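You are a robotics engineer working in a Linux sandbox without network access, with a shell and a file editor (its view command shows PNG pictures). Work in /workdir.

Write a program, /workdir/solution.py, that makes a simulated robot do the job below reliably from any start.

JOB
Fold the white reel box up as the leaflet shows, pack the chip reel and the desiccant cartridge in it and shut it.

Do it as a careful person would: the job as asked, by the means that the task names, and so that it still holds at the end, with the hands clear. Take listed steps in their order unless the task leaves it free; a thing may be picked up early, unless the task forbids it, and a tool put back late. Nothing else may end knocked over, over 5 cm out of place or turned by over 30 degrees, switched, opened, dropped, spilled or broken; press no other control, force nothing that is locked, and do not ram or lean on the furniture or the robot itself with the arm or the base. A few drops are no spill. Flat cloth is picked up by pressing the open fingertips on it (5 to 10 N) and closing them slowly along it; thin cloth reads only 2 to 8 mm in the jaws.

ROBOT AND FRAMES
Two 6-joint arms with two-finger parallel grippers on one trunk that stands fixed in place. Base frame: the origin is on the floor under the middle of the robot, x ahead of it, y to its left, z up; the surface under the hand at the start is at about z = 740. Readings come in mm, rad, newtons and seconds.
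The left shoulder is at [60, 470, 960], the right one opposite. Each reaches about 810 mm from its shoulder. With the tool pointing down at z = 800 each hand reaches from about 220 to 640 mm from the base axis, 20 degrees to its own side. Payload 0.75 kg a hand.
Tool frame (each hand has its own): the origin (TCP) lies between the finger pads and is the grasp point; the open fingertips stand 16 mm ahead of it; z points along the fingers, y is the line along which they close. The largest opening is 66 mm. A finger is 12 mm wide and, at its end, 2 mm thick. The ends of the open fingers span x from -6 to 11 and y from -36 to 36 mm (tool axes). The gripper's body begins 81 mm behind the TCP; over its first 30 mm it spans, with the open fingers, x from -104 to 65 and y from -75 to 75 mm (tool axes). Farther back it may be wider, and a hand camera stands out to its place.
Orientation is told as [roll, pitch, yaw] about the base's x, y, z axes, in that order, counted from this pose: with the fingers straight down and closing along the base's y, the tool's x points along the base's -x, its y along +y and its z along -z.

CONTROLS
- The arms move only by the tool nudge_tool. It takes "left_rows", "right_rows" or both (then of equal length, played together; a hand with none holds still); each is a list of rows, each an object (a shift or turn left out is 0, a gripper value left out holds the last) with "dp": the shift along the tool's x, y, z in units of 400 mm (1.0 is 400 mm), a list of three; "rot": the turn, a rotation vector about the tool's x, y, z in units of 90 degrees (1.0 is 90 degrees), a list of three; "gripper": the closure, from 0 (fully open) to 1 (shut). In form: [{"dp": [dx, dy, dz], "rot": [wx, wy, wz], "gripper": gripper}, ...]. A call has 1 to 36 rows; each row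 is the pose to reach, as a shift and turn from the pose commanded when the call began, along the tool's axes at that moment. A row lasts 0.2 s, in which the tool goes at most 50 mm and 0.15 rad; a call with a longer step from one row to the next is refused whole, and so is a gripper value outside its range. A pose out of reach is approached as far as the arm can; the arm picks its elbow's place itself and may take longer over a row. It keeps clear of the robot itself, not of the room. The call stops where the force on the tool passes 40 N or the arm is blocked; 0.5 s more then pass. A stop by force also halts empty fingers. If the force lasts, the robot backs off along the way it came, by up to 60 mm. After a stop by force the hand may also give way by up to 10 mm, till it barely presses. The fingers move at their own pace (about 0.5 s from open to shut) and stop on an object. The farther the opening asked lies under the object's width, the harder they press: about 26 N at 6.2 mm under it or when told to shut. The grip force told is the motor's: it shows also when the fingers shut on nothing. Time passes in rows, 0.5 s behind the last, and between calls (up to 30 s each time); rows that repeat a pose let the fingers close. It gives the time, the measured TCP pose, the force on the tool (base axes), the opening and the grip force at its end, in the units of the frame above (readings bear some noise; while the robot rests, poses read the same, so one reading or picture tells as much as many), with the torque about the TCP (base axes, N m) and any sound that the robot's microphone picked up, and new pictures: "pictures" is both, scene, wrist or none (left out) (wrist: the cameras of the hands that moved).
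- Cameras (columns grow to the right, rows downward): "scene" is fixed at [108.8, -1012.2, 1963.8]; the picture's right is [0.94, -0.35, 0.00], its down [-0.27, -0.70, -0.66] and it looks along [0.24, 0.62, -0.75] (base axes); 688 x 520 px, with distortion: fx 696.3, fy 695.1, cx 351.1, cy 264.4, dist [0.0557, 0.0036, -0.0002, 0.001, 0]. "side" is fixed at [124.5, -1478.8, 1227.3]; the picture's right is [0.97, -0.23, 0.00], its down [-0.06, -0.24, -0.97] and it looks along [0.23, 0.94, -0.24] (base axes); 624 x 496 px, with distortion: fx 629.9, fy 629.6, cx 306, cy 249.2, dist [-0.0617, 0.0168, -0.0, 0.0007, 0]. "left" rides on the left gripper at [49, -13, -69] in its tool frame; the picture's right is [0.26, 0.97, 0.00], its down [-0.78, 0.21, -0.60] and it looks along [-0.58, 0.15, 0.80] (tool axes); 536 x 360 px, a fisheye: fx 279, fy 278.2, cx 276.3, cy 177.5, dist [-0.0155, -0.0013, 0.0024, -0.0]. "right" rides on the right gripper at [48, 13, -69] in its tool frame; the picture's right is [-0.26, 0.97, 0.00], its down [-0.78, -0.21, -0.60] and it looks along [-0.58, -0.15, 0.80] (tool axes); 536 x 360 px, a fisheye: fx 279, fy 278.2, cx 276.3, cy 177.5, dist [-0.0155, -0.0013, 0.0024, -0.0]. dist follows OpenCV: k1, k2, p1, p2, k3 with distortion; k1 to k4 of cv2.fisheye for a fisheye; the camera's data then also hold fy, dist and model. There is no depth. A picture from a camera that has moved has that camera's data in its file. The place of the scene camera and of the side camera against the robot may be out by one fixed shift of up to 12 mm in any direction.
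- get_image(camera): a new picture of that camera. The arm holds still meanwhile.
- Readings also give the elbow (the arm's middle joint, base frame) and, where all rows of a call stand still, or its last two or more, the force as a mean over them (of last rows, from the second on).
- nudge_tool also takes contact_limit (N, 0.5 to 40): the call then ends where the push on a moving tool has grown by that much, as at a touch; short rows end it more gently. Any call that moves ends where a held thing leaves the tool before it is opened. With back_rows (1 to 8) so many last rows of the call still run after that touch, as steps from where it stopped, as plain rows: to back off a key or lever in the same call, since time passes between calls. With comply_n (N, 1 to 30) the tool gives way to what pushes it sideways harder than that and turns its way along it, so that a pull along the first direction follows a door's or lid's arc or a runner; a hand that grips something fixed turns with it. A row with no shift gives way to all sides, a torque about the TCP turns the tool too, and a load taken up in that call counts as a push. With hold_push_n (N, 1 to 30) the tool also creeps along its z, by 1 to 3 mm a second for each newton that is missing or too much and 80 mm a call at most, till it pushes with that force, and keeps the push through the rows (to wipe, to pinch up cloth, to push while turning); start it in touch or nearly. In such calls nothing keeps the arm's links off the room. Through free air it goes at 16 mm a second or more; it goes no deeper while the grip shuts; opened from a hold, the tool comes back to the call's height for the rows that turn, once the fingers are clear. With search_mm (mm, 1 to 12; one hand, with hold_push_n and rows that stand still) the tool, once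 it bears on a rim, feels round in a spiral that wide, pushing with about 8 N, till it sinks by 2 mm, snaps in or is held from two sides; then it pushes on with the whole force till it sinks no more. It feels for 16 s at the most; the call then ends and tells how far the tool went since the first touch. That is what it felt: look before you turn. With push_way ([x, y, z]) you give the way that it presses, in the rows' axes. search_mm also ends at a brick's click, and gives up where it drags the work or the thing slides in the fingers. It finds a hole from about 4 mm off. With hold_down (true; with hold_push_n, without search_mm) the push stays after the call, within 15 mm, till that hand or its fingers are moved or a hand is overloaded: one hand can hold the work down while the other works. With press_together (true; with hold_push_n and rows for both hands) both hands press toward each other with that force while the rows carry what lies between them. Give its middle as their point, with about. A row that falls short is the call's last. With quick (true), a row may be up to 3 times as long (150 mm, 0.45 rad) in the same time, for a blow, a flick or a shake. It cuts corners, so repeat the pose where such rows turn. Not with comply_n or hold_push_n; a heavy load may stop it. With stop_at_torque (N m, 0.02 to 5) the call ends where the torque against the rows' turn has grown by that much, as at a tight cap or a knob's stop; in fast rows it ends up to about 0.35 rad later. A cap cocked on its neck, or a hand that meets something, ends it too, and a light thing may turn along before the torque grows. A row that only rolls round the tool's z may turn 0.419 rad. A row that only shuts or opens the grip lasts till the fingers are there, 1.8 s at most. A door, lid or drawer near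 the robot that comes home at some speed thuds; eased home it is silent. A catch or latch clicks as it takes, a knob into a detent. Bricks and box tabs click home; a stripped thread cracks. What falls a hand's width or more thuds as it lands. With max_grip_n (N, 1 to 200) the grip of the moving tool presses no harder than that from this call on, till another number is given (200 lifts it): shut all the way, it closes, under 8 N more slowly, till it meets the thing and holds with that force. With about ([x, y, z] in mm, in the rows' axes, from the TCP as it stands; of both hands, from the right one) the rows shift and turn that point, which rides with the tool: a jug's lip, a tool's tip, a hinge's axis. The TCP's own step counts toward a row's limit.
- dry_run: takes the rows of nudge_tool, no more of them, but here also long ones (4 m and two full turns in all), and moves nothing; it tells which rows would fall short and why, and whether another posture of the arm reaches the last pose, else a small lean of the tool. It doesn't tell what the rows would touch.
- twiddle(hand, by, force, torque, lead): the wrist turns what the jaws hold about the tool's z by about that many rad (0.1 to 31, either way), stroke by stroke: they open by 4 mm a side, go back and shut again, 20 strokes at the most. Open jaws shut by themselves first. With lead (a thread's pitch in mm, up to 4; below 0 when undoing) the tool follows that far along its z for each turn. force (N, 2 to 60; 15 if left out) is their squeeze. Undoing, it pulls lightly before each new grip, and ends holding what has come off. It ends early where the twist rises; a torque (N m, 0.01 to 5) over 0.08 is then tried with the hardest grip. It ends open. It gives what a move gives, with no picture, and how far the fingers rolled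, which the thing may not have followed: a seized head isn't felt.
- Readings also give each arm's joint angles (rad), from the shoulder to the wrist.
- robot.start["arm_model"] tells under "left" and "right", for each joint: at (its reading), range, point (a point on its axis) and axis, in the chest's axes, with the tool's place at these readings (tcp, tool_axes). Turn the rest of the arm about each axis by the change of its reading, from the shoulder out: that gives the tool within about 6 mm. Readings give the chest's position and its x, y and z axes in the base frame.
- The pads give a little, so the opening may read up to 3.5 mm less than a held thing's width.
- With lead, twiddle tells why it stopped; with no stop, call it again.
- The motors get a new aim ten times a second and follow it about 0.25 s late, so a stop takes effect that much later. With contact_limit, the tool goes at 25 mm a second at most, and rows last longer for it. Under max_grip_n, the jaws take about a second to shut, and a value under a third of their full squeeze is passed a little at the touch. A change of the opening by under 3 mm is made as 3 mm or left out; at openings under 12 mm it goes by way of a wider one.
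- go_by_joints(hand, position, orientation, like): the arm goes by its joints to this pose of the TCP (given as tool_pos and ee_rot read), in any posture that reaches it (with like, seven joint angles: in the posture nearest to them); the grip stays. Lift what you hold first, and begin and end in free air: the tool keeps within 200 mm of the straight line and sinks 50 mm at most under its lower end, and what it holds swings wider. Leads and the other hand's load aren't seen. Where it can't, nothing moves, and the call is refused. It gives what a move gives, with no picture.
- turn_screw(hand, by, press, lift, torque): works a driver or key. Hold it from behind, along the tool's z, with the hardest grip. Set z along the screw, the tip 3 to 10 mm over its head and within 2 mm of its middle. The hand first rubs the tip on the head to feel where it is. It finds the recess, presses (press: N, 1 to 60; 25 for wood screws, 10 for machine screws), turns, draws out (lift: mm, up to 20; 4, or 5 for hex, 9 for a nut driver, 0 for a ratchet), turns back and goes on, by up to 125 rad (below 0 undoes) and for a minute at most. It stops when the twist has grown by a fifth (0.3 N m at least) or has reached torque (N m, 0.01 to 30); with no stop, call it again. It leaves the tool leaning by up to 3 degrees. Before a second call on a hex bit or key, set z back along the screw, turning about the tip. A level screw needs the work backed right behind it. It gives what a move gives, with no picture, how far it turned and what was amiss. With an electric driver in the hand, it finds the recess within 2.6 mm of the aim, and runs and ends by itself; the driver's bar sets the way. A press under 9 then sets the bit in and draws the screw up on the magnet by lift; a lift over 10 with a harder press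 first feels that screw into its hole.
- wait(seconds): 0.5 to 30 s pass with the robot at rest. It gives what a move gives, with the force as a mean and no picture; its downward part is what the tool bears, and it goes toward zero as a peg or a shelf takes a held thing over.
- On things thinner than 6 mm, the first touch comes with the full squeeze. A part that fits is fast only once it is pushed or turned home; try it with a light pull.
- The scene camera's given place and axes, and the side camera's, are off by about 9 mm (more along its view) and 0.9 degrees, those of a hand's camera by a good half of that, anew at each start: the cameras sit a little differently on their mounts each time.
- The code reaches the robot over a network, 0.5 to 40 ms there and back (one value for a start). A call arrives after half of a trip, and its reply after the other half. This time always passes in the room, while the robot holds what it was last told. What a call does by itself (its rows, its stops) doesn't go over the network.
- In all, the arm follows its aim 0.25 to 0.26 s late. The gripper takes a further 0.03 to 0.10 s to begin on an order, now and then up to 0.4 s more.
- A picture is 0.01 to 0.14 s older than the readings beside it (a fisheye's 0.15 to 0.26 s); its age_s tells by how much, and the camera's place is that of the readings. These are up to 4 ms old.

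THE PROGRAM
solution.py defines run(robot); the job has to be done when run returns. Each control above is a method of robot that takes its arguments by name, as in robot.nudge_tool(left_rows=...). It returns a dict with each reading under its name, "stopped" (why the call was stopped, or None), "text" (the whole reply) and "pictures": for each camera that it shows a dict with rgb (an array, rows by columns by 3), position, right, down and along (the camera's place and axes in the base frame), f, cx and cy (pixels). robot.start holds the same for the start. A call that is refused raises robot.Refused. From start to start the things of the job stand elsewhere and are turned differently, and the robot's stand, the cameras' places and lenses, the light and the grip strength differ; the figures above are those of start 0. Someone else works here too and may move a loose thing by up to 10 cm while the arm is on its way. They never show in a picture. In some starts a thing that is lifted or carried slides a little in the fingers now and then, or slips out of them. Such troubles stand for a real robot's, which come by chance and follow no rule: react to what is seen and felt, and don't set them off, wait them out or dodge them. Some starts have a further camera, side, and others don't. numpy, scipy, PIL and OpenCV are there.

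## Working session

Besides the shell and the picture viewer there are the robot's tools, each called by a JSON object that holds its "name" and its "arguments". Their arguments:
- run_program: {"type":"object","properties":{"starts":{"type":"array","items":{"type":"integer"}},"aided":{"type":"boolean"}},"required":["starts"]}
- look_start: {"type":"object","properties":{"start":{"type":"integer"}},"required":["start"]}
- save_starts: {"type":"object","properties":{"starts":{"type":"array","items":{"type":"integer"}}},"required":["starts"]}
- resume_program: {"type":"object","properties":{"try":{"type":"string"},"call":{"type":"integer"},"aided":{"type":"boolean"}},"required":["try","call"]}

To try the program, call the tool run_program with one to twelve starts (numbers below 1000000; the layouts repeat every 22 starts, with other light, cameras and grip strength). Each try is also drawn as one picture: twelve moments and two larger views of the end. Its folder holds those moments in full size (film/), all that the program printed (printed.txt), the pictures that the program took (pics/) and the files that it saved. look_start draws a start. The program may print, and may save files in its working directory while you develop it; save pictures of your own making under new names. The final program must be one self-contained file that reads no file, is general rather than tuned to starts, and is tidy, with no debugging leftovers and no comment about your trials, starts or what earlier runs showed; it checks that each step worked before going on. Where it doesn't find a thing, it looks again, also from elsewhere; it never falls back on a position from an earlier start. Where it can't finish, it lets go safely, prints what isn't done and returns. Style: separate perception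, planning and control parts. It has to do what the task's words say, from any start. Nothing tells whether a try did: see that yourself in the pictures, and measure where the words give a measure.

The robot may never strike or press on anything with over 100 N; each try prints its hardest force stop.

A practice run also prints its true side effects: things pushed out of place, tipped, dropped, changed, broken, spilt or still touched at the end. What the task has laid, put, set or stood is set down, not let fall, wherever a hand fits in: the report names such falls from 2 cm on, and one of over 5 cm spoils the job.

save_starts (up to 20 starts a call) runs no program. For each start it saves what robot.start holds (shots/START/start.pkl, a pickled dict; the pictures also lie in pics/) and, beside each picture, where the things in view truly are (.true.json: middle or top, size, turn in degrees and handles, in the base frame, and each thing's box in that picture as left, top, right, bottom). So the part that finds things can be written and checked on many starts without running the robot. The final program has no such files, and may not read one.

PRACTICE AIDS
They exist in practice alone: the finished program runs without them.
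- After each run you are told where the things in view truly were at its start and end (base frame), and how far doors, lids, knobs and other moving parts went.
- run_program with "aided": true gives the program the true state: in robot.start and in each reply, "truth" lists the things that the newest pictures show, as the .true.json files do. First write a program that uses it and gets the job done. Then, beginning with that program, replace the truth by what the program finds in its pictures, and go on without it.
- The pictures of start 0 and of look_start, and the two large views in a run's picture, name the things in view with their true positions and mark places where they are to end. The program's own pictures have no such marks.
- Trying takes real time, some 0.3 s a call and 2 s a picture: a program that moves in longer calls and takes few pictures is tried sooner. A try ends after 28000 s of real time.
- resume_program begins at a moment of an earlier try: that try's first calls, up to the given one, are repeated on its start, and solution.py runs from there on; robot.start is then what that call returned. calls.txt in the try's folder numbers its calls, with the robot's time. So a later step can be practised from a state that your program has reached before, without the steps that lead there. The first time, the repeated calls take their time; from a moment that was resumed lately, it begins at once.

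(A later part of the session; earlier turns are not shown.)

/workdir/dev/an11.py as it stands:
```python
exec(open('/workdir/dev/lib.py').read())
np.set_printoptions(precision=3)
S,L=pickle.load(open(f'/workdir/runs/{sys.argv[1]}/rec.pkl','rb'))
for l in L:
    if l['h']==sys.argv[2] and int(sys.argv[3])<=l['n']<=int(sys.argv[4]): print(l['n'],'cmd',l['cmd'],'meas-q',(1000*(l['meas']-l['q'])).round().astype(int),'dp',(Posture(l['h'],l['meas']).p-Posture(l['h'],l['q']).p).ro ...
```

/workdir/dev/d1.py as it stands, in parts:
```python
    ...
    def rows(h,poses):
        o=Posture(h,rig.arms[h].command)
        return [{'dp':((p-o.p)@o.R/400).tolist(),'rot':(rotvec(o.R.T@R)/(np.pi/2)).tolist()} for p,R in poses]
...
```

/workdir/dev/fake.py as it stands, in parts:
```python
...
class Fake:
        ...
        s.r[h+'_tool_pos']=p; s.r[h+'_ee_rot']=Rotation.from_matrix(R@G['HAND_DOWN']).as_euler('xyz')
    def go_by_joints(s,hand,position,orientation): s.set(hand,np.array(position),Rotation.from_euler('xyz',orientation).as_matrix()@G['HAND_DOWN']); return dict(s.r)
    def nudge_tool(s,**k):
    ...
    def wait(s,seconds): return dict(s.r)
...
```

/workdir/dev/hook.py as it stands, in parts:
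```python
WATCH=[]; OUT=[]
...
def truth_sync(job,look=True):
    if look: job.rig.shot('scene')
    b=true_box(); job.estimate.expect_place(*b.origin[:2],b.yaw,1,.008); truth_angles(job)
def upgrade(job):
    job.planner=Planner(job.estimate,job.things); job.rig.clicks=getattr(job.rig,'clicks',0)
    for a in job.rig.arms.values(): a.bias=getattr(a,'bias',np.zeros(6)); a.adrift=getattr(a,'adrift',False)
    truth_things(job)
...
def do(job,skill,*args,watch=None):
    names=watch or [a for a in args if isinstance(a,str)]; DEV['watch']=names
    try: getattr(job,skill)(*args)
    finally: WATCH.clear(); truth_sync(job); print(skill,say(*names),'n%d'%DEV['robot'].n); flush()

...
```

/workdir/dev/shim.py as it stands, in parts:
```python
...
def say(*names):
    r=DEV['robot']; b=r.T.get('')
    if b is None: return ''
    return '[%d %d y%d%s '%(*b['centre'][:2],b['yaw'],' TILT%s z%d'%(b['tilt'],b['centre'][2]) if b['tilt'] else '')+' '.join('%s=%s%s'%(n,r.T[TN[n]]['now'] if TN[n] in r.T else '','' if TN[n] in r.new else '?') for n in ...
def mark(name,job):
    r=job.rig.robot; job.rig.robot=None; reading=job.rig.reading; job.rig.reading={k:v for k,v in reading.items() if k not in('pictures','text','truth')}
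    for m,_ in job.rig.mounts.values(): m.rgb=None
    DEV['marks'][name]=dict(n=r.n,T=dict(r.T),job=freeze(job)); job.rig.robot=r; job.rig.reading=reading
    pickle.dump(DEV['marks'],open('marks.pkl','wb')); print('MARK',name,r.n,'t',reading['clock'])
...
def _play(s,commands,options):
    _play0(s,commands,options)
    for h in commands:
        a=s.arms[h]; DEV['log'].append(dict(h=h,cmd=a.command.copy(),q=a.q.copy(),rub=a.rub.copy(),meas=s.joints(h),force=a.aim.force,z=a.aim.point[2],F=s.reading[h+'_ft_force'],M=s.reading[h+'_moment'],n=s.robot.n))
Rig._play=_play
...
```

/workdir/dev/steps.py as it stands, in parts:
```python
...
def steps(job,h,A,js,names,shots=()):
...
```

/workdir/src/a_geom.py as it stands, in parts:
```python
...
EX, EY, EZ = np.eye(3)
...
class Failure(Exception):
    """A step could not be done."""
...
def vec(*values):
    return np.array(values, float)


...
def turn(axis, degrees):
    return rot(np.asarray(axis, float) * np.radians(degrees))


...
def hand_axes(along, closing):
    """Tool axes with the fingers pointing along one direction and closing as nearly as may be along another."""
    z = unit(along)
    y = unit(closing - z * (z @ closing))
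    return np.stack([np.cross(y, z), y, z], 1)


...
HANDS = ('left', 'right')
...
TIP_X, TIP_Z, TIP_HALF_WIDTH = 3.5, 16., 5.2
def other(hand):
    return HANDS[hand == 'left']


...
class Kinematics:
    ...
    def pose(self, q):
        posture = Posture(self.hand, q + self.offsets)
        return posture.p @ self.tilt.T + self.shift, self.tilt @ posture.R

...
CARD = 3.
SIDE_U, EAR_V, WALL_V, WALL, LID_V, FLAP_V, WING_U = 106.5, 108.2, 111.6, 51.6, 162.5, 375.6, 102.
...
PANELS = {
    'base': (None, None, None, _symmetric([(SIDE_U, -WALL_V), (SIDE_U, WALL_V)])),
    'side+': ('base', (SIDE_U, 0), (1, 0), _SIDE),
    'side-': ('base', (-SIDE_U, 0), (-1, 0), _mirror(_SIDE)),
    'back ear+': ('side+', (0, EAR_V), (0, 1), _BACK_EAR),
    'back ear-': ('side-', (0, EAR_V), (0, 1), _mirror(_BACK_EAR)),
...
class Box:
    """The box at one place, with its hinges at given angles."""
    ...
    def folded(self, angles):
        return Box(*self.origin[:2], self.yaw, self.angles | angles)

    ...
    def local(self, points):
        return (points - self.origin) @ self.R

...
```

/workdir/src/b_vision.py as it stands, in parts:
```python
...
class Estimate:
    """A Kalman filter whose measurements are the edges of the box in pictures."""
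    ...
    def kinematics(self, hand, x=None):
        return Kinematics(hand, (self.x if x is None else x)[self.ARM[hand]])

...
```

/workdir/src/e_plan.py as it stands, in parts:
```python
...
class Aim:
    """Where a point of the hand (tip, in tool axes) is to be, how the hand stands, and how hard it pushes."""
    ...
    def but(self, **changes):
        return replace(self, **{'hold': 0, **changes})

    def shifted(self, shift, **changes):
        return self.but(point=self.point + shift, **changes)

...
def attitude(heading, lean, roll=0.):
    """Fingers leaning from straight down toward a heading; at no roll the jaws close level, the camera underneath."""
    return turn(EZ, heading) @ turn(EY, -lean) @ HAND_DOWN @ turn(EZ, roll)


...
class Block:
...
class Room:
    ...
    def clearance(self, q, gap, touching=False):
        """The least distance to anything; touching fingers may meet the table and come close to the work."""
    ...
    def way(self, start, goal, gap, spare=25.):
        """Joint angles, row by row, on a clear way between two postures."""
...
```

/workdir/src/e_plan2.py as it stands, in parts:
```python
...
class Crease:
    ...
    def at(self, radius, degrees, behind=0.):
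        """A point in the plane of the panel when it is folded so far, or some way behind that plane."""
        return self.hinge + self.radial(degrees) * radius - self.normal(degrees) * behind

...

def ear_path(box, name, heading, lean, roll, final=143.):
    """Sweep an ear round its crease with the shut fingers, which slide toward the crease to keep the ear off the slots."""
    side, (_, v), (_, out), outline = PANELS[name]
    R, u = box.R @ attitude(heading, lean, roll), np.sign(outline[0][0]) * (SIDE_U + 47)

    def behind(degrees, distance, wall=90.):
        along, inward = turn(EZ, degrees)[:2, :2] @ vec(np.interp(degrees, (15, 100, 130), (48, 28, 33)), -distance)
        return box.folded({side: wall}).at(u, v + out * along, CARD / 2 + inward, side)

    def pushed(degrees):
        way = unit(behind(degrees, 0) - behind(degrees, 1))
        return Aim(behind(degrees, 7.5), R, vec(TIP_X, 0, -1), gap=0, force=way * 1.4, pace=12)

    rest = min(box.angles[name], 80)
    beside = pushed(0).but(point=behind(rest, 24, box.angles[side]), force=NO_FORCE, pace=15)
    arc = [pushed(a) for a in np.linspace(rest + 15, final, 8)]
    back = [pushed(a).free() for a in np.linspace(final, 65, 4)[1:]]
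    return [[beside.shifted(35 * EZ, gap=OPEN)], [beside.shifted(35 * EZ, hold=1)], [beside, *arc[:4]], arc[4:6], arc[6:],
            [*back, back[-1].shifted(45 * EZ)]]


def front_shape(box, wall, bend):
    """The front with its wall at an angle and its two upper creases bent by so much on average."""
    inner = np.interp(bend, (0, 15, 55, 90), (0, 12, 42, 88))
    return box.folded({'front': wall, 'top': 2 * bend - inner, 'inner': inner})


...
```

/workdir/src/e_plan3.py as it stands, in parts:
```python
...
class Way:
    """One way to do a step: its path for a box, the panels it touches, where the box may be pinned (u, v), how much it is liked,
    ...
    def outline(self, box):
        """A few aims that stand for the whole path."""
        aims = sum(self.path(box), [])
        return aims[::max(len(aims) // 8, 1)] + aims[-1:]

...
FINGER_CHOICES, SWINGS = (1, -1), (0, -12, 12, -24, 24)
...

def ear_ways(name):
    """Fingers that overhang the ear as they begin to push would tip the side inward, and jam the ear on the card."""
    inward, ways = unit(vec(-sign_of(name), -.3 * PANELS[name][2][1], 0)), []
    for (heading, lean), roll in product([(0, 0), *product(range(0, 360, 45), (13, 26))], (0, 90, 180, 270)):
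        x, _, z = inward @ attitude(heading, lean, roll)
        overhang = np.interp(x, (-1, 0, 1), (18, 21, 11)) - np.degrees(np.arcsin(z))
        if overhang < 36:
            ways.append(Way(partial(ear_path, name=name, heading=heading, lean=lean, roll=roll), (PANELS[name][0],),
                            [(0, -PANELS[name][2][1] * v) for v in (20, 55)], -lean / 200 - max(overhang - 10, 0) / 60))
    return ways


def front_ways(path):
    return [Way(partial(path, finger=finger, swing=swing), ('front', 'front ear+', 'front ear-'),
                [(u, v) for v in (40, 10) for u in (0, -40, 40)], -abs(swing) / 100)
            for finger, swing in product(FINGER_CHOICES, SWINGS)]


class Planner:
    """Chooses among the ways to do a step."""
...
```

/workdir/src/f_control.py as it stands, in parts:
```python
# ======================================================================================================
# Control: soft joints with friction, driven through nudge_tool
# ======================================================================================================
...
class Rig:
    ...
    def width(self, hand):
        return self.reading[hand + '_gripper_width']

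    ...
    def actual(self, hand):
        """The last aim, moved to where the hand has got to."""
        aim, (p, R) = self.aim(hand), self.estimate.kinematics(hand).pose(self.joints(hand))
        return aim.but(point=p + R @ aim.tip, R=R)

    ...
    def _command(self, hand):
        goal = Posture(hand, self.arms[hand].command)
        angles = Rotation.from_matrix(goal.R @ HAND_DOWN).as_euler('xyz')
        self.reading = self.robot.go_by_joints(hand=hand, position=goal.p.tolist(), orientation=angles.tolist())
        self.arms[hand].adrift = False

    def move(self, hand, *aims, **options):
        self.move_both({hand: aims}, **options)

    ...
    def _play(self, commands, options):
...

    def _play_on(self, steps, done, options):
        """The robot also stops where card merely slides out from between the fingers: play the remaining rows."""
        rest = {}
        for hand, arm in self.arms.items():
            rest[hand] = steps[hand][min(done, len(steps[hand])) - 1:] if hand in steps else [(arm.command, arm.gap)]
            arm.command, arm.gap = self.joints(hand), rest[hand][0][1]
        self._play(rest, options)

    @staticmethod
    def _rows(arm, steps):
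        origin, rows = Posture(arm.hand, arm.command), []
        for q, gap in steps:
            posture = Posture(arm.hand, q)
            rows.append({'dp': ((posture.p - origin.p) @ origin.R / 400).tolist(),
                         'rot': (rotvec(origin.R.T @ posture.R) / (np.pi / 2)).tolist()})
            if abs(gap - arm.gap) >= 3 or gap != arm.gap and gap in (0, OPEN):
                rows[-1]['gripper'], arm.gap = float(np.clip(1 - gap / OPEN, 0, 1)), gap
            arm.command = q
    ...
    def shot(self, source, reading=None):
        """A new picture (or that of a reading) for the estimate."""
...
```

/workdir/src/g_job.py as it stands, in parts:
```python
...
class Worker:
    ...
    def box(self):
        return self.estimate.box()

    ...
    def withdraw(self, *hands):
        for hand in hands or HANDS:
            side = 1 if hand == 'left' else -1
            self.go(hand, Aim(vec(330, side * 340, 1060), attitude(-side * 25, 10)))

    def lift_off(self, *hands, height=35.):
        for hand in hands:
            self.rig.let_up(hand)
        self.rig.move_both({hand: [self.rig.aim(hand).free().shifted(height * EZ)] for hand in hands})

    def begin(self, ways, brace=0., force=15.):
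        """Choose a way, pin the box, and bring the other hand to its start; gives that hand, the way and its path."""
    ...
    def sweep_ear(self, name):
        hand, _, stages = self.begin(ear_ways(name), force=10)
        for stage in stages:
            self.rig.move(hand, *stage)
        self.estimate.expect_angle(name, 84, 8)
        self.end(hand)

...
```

{"name": "resume_program", "arguments": {"try": "038_start17", "call": 38, "aided": true}}

```text
start 17: the program ran to its end; ended at 204 s after 47 calls; force stops 1, the hardest at 40 N; side effects: ship box is still touched; ship box left front ear is still touched; picture: runs/047_start17/film.png
truly, at the start (base frame, mm): white reel box middle [413.0, 61.0, 741.0], turned -21.0 degrees; chip reel middle [626.0, -257.0, 835.0], turned 32.0 degrees; white reel box inside top [414.0, 63.0, 743.0], turned -21.0 degrees; desiccant cartridge middle [373.0, 518.0, 748.0], turned 145.0 degrees; white reel box left back ear middle [339.0, 236.0, 741.0], turned to 0.0 degrees (shut 90.0, open 0.0); white reel box back wall middle [462.0, 189.0, 741.0], turned to -0.0 degrees (shut 90.0, open 0.0); white reel box left side middle [290.0, 108.0, 741.0], turned to 0.0 degrees (shut 90.0, open 0.0); white reel box left lid wing middle [396.0, 360.0, 741.0], turned to 0.0 degrees (shut 90.0, open 0.0); white reel box lid middle [509.0, 312.0, 741.0], turned to 0.0 degrees (shut 90.0, open 0.0); white reel box right back ear middle [585.0, 142.0, 741.0], turned to 0.0 degrees (shut 90.0, open 0.0); white reel box right side middle [537.0, 14.0, 741.0], turned to 0.0 degrees (shut 90.0, open 0.0); white reel box left front ear middle [241.0, -20.0, 741.0], turned to -0.0 degrees (shut 90.0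, open 0.0); white reel box right lid wing middle [625.0, 272.0, 741.0], turned to 0.0 degrees (shut 90.0, open 0.0); white reel box front wall middle [364.0, -67.0, 741.0], turned to -0.0 degrees (shut 90.0, open 0.0); white reel box lid flap middle [555.0, 432.0, 741.0], turned to 0.0 degrees (shut 90.0, open 0.0); white reel box wall top middle [354.0, -94.0, 741.0], turned to -0.0 degrees (shut 90.0, open 0.0)
truly, at the end (base frame, mm): white reel box middle [416.0, 61.0, 741.0], turned -23.0 degrees; chip reel middle [626.0, -257.0, 835.0], turned 32.0 degrees; white reel box inside top [417.0, 62.0, 743.0], turned -23.0 degrees; desiccant cartridge middle [373.0, 518.0, 748.0], turned 145.0 degrees; white reel box left front ear middle [278.0, -28.0, 766.0], turned to 23.3 degrees (shut 90.0, open 0.0); white reel box back wall middle [469.0, 187.0, 742.0], turned to 0.0 degrees (shut 90.0, open 0.0); white reel box wall top middle [352.0, -93.0, 742.0], turned to 1.4 degrees (shut 90.0, open 0.0); white reel box front wall middle [363.0, -66.0, 741.0], turned to -0.0 degrees (shut 90.0, open 0.0); white reel box left side middle [320.0, 101.0, 767.0], turned to 94.7 degrees (shut 90.0, open 0.0); white reel box inner wall middle [341.0, -119.0, 742.0], turned to 0.0 degrees (shut 90.0, open 0.0); white reel box right side middle [514.0, 20.0, 767.0], turned to 90.3 degrees (shut 90.0, open 0.0); white reel box left back ear middle [361.0, 229.0, 768.0], turned to -24.4 degrees (shut 90.0, open 0.0); white reel box right back ear middle [581.0, 133.0, 767.0], turned to -39.4 degrees (shut 90.0, open 0.0); white reel box lid middle [520.0, 309.0, 742.0], turned to -0.0 degrees (shut 90.0, open 0.0); white reel box right front ear middle [479.0, -109.0, 767.0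], turned to -35.9 degrees (shut 90.0, open 0.0); white reel box left lid wing middle [409.0, 360.0, 742.0], turned to 1.4 degrees (shut 90.0, open 0.0)
truly, parts that move: white reel box left back ear turns from 90 (shut) to 0 (open) degrees: 0 at the start, -46.2 to 0.6 on the way, -24.4 at the end; white reel box back wall turns from 90 (shut) to 0 (open) degrees: -0 at the start, -0 to 13.6 on the way, 0 at the end; white reel box left side turns from 90 (shut) to 0 (open) degrees: 0 at the start, 0 to 151.1 on the way, 94.7 at the end; white reel box left lid wing turns from 90 (shut) to 0 (open) degrees: 0 at the start, 0 to 4.2 on the way, 1.4 at the end; white reel box lid turns from 90 (shut) to 0 (open) degrees: 0 at the start, 0 to 4.8 on the way, -0 at the end; white reel box right back ear turns from 90 (shut) to 0 (open) degrees: 0 at the start, -69.8 to 0.1 on the way, -39.4 at the end; white reel box right side turns from 90 (shut) to 0 (open) degrees: 0 at the start, 0 to 158.1 on the way, 90.3 at the end; white reel box left front ear turns from 90 (shut) to 0 (open) degrees: -0 at the start, -46.2 to 23.3 on the way, 23.3 at the end
fold [413 58 y-22 side+=94.6? front ear+=-35.9] n53
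   0.69 right nside+ a-85 f1 s24 l14 | (5,-5,3)88/1 | (-0,-3,-0)136/-3 | (2,-3,2)144/-18 | (0,-3,-0)149/-33 | w158/-64 | (1,-0,2)95/-36
MARK one 53 t 115.8
tilt [413 56 y-22 side-=9.9 side+=90.3?] n64
   0.46 right nside+ a-70 f-1 s15 | (0,-1,-2)-0/90 | (8,-4,-6)40/92 t42 | (2,-1,-1)2/90 t2
fold [411 55 y-22 side-=90.2 front ear-=-24.4?] n78
   0.18 left nside- a0 f1 s0 l14 | (2,-3,-1)96/0 | (-1,-3,-1)133/-0 | (-4,-3,3)142/-13 | (-2,-2,0)147/-28 | w151/-46 | (-0,1,1)90/-24
MARK sides 78 t 189.2
sweep_ear [416 61 y-23 front ear-=23.3 side-=94.7] n85
   0.53 right nfront ear- h180 l13 r0 | (1,1,-1)-24/90 | (0,0,0)23/95
move_both:1322 < move:1308 < sweep_ear:1544 < do:1676 < trial:1688 <run_path>.Stopped: stopped in row 12 (right hand): the force on the tool passed its limit at 40 N (the readings are from after the stop); the commanded pose is now the measured one
```

```bash
cd /workdir; python3 - <<'E'
s=open('src/e_plan2.py').read()
a=s.index("def ear_path"); b=s.index("def front_shape")
s=s[:a]+'''def ear_path(box, name, heading, lean, finger, final=140.):
    """Take an ear loosely between the fingers and twist it in. Twisting ahead of it, and sliding toward its crease,
    holds the side out, so that the ear's lower edge stays off the card."""
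    side, (_, v), (_, out), outline = PANELS[name]
    along, u = box.R @ attitude(heading, lean)[:, 2], np.sign(outline[0][0]) * (SIDE_U + 46)

    def forked(degrees, lead, wall=86., gap=5 + lean / 4.5, pace=9):
        radius = np.interp(degrees, (45, 100, 135), (38, 29, 36))
        normal = box.folded({side: wall, name: degrees + lead}).frames[name][0][:, 2]
        point = box.folded({side: wall, name: degrees}).at(u, v + out * radius, CARD / 2, name)
        return Aim(point, hand_axes(along, finger * normal), vec(TIP_X, 0, 2), gap, pace=pace)

    rest = min(box.angles[name], 80)
    astride = forked(rest, 0, box.angles[side], 30, 20)
    arc = [forked(a, np.interp(a, (35, 80), (22, 6))) for a in np.linspace(rest + 3, final, 10)]
    back = [forked(a, 0, 89, pace=14) for a in np.linspace(final, 80, 4)[1:]]
    return [[astride.shifted(40 * EZ)], [astride, forked(rest, 0).but(hold=2), *arc[:6]], arc[6:],
            [*back, back[-1].but(gap=30, hold=1), back[-1].shifted(40 * EZ, gap=30, pace=20)]]


'''+s[b:]
open('src/e_plan2.py','w').write(s)
s=open('src/e_plan3.py').read()
a=s.index('def ear_ways'); b=s.index('def front_ways')
s=s[:a]+'''def ear_ways(name):
    return [Way(partial(ear_path, name=name, heading=heading, lean=lean, finger=finger), (PANELS[name][0],),
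                [(0, -PANELS[name][2][1] * v) for v in (20, 55)], -lean / 50)
            for (heading, lean), finger in product([(0, 0), *product(range(0, 360, 45), (10, 20))], FINGER_CHOICES)]


'''+s[b:]
open('src/e_plan3.py','w').write(s)
s=open('src/g_job.py').read()
s=s.replace("""        hand, _, stages = self.begin(ear_ways(name), force=10)
        for stage in stages:
            self.rig.move(hand, *stage)
""","""        hand, _, (*strokes, leave) = self.begin(ear_ways(name), force=10)
        for stroke in strokes:
            self.rig.move(hand, *stroke)
        self.rig.wait(8)
        self.rig.move(hand, *leave)
""")
open('src/g_job.py','w').write(s)
E
cat > dev/x1.py <<'E'
def trial(robot,job):
    upgrade(job); truth_sync(job)
    for n in('front ear-','back ear+','back ear-','front ear+'): do(job,'sweep_ear',n,watch=[n,PANELS[n][0]])
    mark('ears',job); W=['front','top','inner','side+','side-']
    do(job,'tilt','front',watch=W); mark('tilted',job); do(job,'work_front',curl_path,watch=W+['front ear+','front ear-']); mark('curled',job)
    for n in('side+','side-'): do(job,'fold',n,96)
    mark('square',job); do(job,'work_front',tuck_path,watch=W+['front ear+','front ear-']); mark('tray',job)
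E
dev/mk "pre hook x1" 047_start17 sides; python3 dev/fake.py 17 | grep '^ '
```

```text
call 78
   0.96 right nfront ear- h180 l10 f-1 | w?/?
   0.78 left nback ear+ h315 l20 f-1 | w?/?
   0.69 left nback ear- h0 l0 f-1 | w?/?
   1.00 right nfront ear+ h45 l10 f1 | w?/?
   0.39 left nside- a60 f1 s0
   0.40 right f1 s0
   0.72 right nside+ a-85 f1 s12 l14
   0.93 left nside- a-85 f1 s0 l8
   0.73 right f1 s24
```

{"name": "resume_program", "arguments": {"try": "047_start17", "call": 78, "aided": true}}

```text
start 17: the program ran to its end; ended at 393 s after 73 calls; force stops 0; side effects: ship box on the floor; picture: runs/048_start17/film.png
truly, at the start (base frame, mm): white reel box middle [413.0, 61.0, 741.0], turned -21.0 degrees; chip reel middle [626.0, -257.0, 835.0], turned 32.0 degrees; white reel box inside top [414.0, 63.0, 743.0], turned -21.0 degrees; desiccant cartridge middle [373.0, 518.0, 748.0], turned 145.0 degrees; white reel box left back ear middle [339.0, 236.0, 741.0], turned to 0.0 degrees (shut 90.0, open 0.0); white reel box back wall middle [462.0, 189.0, 741.0], turned to -0.0 degrees (shut 90.0, open 0.0); white reel box left side middle [290.0, 108.0, 741.0], turned to 0.0 degrees (shut 90.0, open 0.0); white reel box left lid wing middle [396.0, 360.0, 741.0], turned to 0.0 degrees (shut 90.0, open 0.0); white reel box lid middle [509.0, 312.0, 741.0], turned to 0.0 degrees (shut 90.0, open 0.0); white reel box right back ear middle [585.0, 142.0, 741.0], turned to 0.0 degrees (shut 90.0, open 0.0); white reel box right side middle [537.0, 14.0, 741.0], turned to 0.0 degrees (shut 90.0, open 0.0); white reel box left front ear middle [241.0, -20.0, 741.0], turned to -0.0 degrees (shut 90.0, open 0.0); white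 reel box right lid wing middle [625.0, 272.0, 741.0], turned to 0.0 degrees (shut 90.0, open 0.0); white reel box front wall middle [364.0, -67.0, 741.0], turned to -0.0 degrees (shut 90.0, open 0.0); white reel box lid flap middle [555.0, 432.0, 741.0], turned to 0.0 degrees (shut 90.0, open 0.0); white reel box wall top middle [354.0, -94.0, 741.0], turned to -0.0 degrees (shut 90.0, open 0.0)
truly, at the end (base frame, mm): white reel box middle [183.0, -434.0, 2.0], turned -41.0 degrees; chip reel middle [626.0, -257.0, 835.0], turned 32.0 degrees; white reel box inside top [184.0, -432.0, 3.0], turned -41.0 degrees; desiccant cartridge middle [373.0, 518.0, 748.0], turned 145.0 degrees; reel holder middle [624.0, -258.0, 761.0], turned -58.0 degrees
truly, parts that move: white reel box left back ear turns from 90 (shut) to 0 (open) degrees: 0 at the start, -46.2 to 141.5 on the way, 82.6 at the end; white reel box back wall turns from 90 (shut) to 0 (open) degrees: -0 at the start, -3.6 to 13.6 on the way, 1.3 at the end; white reel box left side turns from 90 (shut) to 0 (open) degrees: 0 at the start, 0 to 151.1 on the way, 90.1 at the end; white reel box left lid wing turns from 90 (shut) to 0 (open) degrees: 0 at the start, 0 to 4.2 on the way, 1.3 at the end; white reel box lid turns from 90 (shut) to 0 (open) degrees: 0 at the start, -2.2 to 4.8 on the way, 1 at the end; white reel box right back ear turns from 90 (shut) to 0 (open) degrees: 0 at the start, -69.8 to 143.9 on the way, 85 at the end; white reel box right side turns from 90 (shut) to 0 (open) degrees: 0 at the start, 0 to 158.1 on the way, 81.5 at the end; white reel box left front ear turns from 90 (shut) to 0 (open) degrees: -0 at the start, -46.2 to 143 on the way, 84.3 at the end
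sweep_ear [412 54 y-22 front ear-=84.6 side-=79.3] n92
   0.96 right nfront ear- h180 l10 f-1 | <stopped in row 19 (right hand): the held thing left the tool> | (1,5,9)78/79 g8 | (2,6,10)143/80 g8 | w143/80 | (1,5,9)85/79 g30
sweep_ear [415 53 y-23 back ear+=85.1 side+=82.0?] n107
   0.77 left nback ear+ h315 l20 f-1 | <stopped in row 26 (left hand): the held thing left the tool> | (2,1,8)61/82 g10 | (7,1,12)144/82 g10 | w144/82 | (4,-1,14)85/82 g30
sweep_ear [417 57 y-23 back ear-=82.7 side-=82.9] n122
   0.75 left nback ear- h0 l0 f-1 | <stopped in row 22 (left hand): the held thing left the tool> | (-1,-1,-1)72/87 g5 | (2,-1,4)142/84 g6 | w141/84 | (4,-2,6)83/83 g30
sweep_ear [418 57 y-23 front ear+=86.0 side+=81.5?] n137
   1.00 right nfront ear+ h45 l10 f1 | <stopped in row 18 (right hand): the held thing left the tool> | (3,4,9)70/82 g6 | (2,4,12)145/83 g6 | w145/83 | (2,5,11)86/82 g30
MARK ears 137 t 357.4
tilt [183 -434 y-41 front=9.4? top=0.1? inner=0.0? side+=81.5? side-=90.1?] n150
   0.71 left nside- a60 f-1 s-15 | (-1,-0,0)-0/0/0/82/89 | (-1,2,-2)41/0/0/82/92 t41 | (0,-1,2)2/0/0/82/90 t2 | <heard: thud, thud>
MARK tilted 150 t 393.2
work_front [183 -434 y-41 front=9.4? top=0.1? inner=0.0? side+=81.5? side-=90.1? front ear+=85.2? front ear-=84.3?] n151
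   -inf None None
begin:1449 < work_front:1544 < do:1671 < trial:1683 <run_path>.Unreachable: no way to reach the box with both hands
```

```bash
cd /workdir; grep -m2 "held thing" runs/048_start17/texts.txt | cut -c1-400; grep -E "^#|heard|stopped|_gripper_(width|force)|_ft_" runs/048_start17/texts.txt | sed -n '/^#139/,/^#150/p' | sed 's/_gripper//;s/left/L/;s/right/R/;s/nudge_tool//;s/_ft_force//' | tr '\n' ' ' | sed 's/#/\n#/g' | cut -c1-200;  python3 dev/an11.py 048_start17 right 80 92 | cut -c1-150
```

```text
stopped in row 19 (right hand): the held thing left the tool; the commanded pose is now the measured one
stopped in row 26 (left hand): the held thing left the tool; the commanded pose is now the measured one

#139 go_by_joints {'hand': 'R', 'position': 3, 'orientation': 3} L: [5.7, -3.4, 2.7] L_width: 65.9 L_force: 0.1 R: [-3.0, -1.9, 3.4] R_width: 65.9 R_force: 0.1 
#140  {'L_rows': 15} L: [-4.1, 6.1, 1.7] L_width: 65.9 L_force: 0.0 R: [-3.1, -0.6, 3.2] R_width: 65.9 R_force: 0.0 
#141 go_by_joints {'hand': 'L', 'position': 3, 'orientation': 3} L: [-4.5, 6.0, 1.1] L_width: 65.9 L_force: 0.0 R: [-2.7, -1.6, 2.5] R_width: 65.9 R_force: 0.1 
#142  {'R_rows': 5} L: [-4.9, 6.9, 1.1] L_width: 65.9 L_force: 0.0 R: [-10.7, -12.7, 27.3] R_width: 63.6 R_force: 0.1 
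#143 get_image {'camera': 'L'} 
#144  {'L_rows': 7} L: [0.3, -0.9, 5.5] L_width: 2.1 L_force: 22.5 R: [-11.8, -12.5, 25.9] R_width: 63.0 R_force: 0.0 
#145  {'L_rows': 12} L: [-5.1, 16.3, 2.6] L_width: 2.1 L_force: 22.9 R: [-11.2, -13.4, 26.3] R_width: 63.0 R_force: 0.1 
#146  {'L_rows': 18} L: [0.9, 0.0, -5.5] L_width: 65.9 L_force: 0.1 R: [-9.8, -11.7, 25.5] R_width: 63.2 R_force: 0.0 
#147  {'R_rows': 3} L: [0.9, -0.8, -5.7] L_width: 65.9 L_force: 0.0 R: [2.7, 3.8, -6.0] R_width: 65.9 R_force: 0.1 
#148  {'L_rows': 14} L: [6.7, -3.9, 2.0] L_width: 65.9 L_force: 0.0 R: [2.8, 3.5, -6.6] R_width: 65.9 R_force: 0.0 
#149  {'R_rows': 32} L: [6.0, -3.7, 2.4] L_width: 65.9 L_force: 0.1 R: [6.1, 2.8, 1.9] R_width: 65.9 R_force: 0.1 heard: thud, thud 
#150 get_image {'camera': 'scene'} 
81 cmd [ 1.05   0.592  1.474  0.24   1.092 -0.229] meas-q [ 0  6 -8 -4  0 -1] dp [ 1.4  1.4 -1. ] F [-4.4, -6.6, 1.8] M [-0.25, 0.12, 0.12]
85 cmd [ 1.002  0.735  1.345  0.238  1.093 -1.65 ] meas-q [  1 -11 -14  -4   7  -1] dp [2.9 4.1 8.7] F [-3.7, -5.7, 2.7] M [-0.2, 0.09, 0.04]
85 cmd [ 1.002  0.735  1.345  0.238  1.093 -1.65 ] meas-q [  1 -11 -14  -4   7  -1] dp [2.9 4.1 8.7] F [-3.7, -5.7, 2.7] M [-0.2, 0.09, 0.04]
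86 cmd [ 1.031  0.853  1.114  0.229  1.199 -2.761] meas-q [ -1 -10 -17  -5   3   8] dp [4.2 4.7 9.7] F [-6.6, -11.9, 0.9] M [0.24, -0.11, -0.07]
88 cmd [ 1.     0.661  1.281  0.228  1.197 -1.653] meas-q [  0 -17  -3  -1  -9  -4] dp [2.7 3.9 9.1] F [0.2, 1.3, -6.9] M [0.25, -0.12, -0.1]
91 cmd [ 0.427 -0.33   1.86   0.039  1.437 -0.002] meas-q [ -6 -16   3  16  -5 -12] dp [-1.7  0.6  4.2] F [5.3, 2.7, 1.7] M [0.24, -0.23, -0.01]
```

View /workdir/runs/048_start17/film.png

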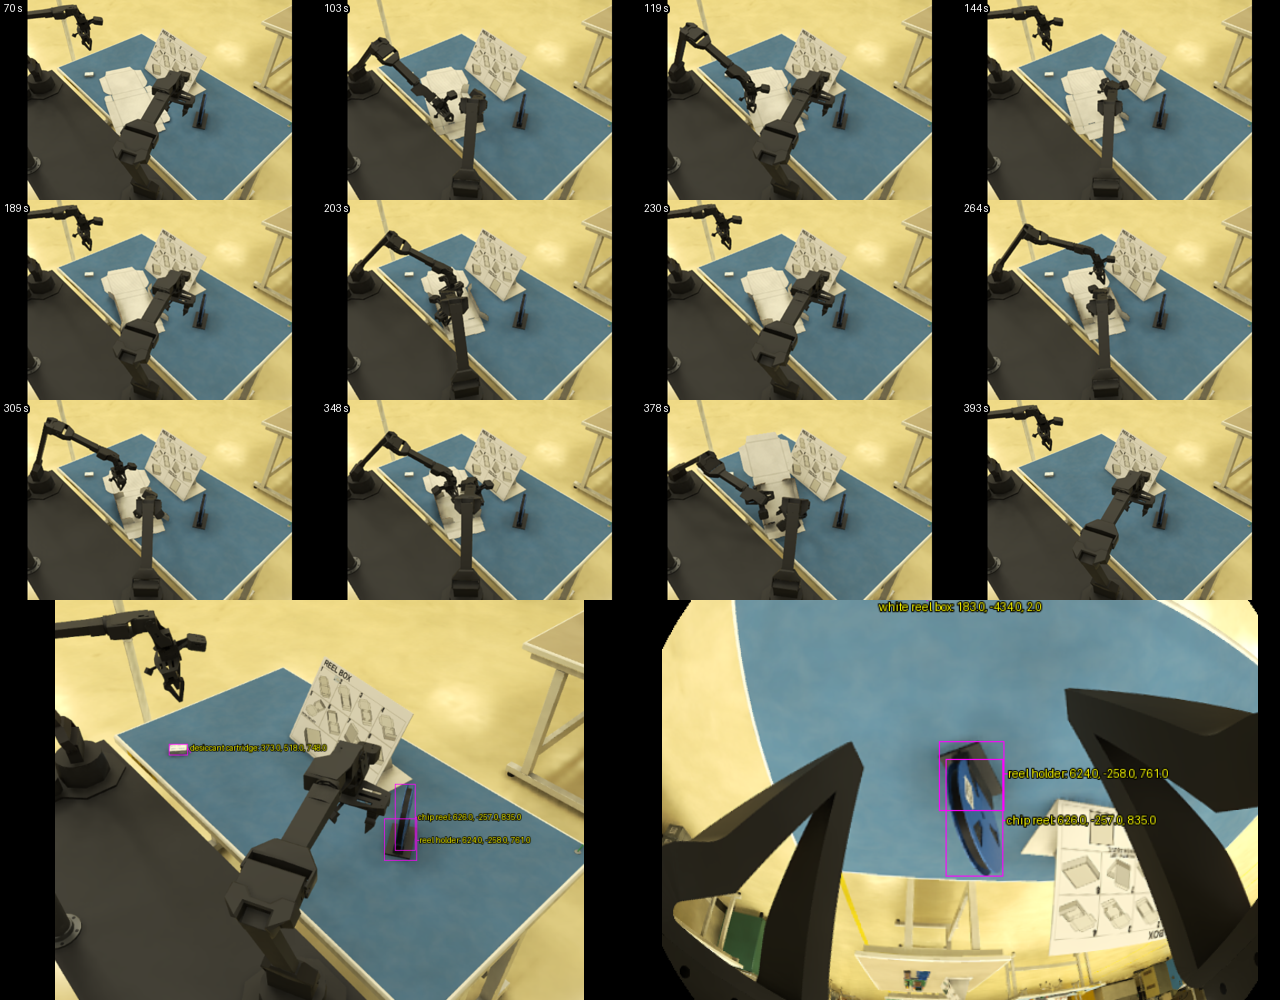

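```bash
cd /workdir; cat > /tmp/a.py <<'E'
exec(open('/workdir/dev/lib.py').read())
S,L=pickle.load(open('/workdir/runs/048_start17/rec.pkl','rb'))
s=[s for s in S if s['n']==143][0]; est=Estimate(); est.x=s['x']; o,y,a=s['true']; box=Box(o[0],o[1],y,a).folded({'front':10})
q0=[l for l in L if l['n']==147][0]['q']; q1=[l for l in L if l['n']==149][0]['q']; print(q0.round(2).tolist(),q1.round(2).tolist())
th={'reel':Block(vec(626,-257,833),turn(EZ,32),vec(92,35,95)),'l':Block(vec(779,118,873),turn(EZ,-5)@turn(EY,-54),vec(166,212,5))}
room=Planner(est,th).room('right',box); W=np.array([q0]+room.way(q0,q1,66.)); c=room.clearance(W,66.); p,R=room.kinematics.pose(W)
for i in range(0,len(W),2): print(i,box.local(p[i]),'%.0f'%c[i],R[i][:,2])
E
python3 /tmp/a.py
```

```text
[0.67, 0.62, 1.77, 1.26, 0.78, 2.64] [0.43, -0.32, 1.86, 0.04, 1.43, -0.0]
0 [ -10.2 -130.    73.9] 28 [-0.2  0.7 -0.7]
2 [  -7.  -136.9   96.5] 44 [-0.2  0.7 -0.7]
4 [  -3.6 -145.6  117.8] 49 [-0.2  0.7 -0.7]
6 [   0.2 -156.   138. ] 64 [-0.2  0.7 -0.7]
8 [   4.4 -167.9  157. ] 84 [-0.2  0.6 -0.7]
10 [   9.1 -181.3  174.9] 106 [-0.2  0.6 -0.8]
12 [  14.3 -196.   191.8] 128 [-0.2  0.6 -0.8]
14 [  20.  -211.9  207.9] 121 [-0.2  0.5 -0.8]
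16 [  26.  -228.9  223.3] 121 [-0.1  0.5 -0.9]
18 [  32.4 -246.9  238.1] 130 [-0.1  0.5 -0.9]
20 [  39.1 -265.9  252.5] 136 [-0.1  0.4 -0.9]
22 [  46.  -285.9  266.5] 136 [-0.1  0.4 -0.9]
24 [  52.8 -306.8  280.4] 137 [-0.   0.3 -0.9]
26 [  59.5 -328.6  294.3] 137 [ 0.   0.3 -1. ]
28 [  65.8 -351.2  308.2] 137 [ 0.1  0.2 -1. ]
30 [  71.6 -374.7  322.2] 137 [ 0.1  0.1 -1. ]
32 [  76.5 -399.   336.4] 137 [ 0.2  0.1 -1. ]
```

```bash
cd /workdir; python3 - <<'E'
s=open('src/f_control.py').read()
a=s.index("    def _play_on"); b=s.index("    @staticmethod\n    def _rows")
s=s[:a]+'''    def _play_on(self, steps, done, options):
        """The robot also stops where card merely slides out from between the fingers: play the remaining rows."""
        rest = {hand: rows[min(done, len(rows)) - 1:] for hand, rows in steps.items()}
        for hand in sorted(HANDS, key=steps.__contains__):
            if hand in steps:
                self.arms[hand].command, self.arms[hand].gap = steps[hand][max(len(steps[hand]) - len(rest[hand]) - 1, 0)]
            self._command(hand)
        self._play(rest, options)

'''+s[b:]
s=s.replace("""        self.reading = self.robot.go_by_joints(hand=hand, position=goal.p.tolist(), orientation=angles.tolist())
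""","""        self.reading = self.robot.go_by_joints(hand=hand, position=goal.p.tolist(), orientation=angles.tolist(),
                                               like=list(self.reading[hand + '_joint angles']))
""")
open('src/f_control.py','w').write(s)
s=open('dev/fake.py').read()
s=s.replace("def go_by_joints(s,hand,position,orientation)","def go_by_joints(s,hand,position,orientation,like=None)")
open('dev/fake.py','w').write(s)
E
python3 -c "
import pickle;d=pickle.load(open('/workdir/shots/0/start.pkl','rb'));print([k for k in d])"
cat > dev/x1.py <<'E'
def trial(robot,job):
    upgrade(job); truth_sync(job); W=['front','top','inner','side+','side-']
    def end(hand):
        WATCH.clear(); h=other(hand); job.rig.shot('scene'); print('before',say(*W),job.rig.actual(h).point)
        job.lift_off(h,height=12); job.rig.shot('scene'); job.rig.shot(h); print('12',say(*W))
        job.lift_off(h,height=25); job.rig.shot('scene'); job.rig.shot(h); job.rig.shot(hand); print('37',say(*W))
        if robot.T['']['centre'][2]>743: raise Failure('stuck')
        job.withdraw()
    job.end=end
    do(job,'tilt','front',watch=W); del job.end; mark('tilted',job); do(job,'work_front',curl_path,watch=W+['front ear+','front ear-']); mark('curled',job)
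E
dev/mk "pre hook x1" 048_start17 ears
```

```text
['stopped', 'text', 'clock', 'left_tool_pos', 'left_ee_rot', 'left_ft_force', 'left_moment', 'left_gripper_width', 'left_gripper_force', 'left_joint angles', 'left_elbow', 'right_tool_pos', 'right_ee_rot', 'right_ft_force', 'right_moment', 'right_gripper_width', 'right_gripper_force', 'right_joint angles', 'right_elbow', 'chest position', 'chest axes', 'pictures', 'arm_model']
call 137
```

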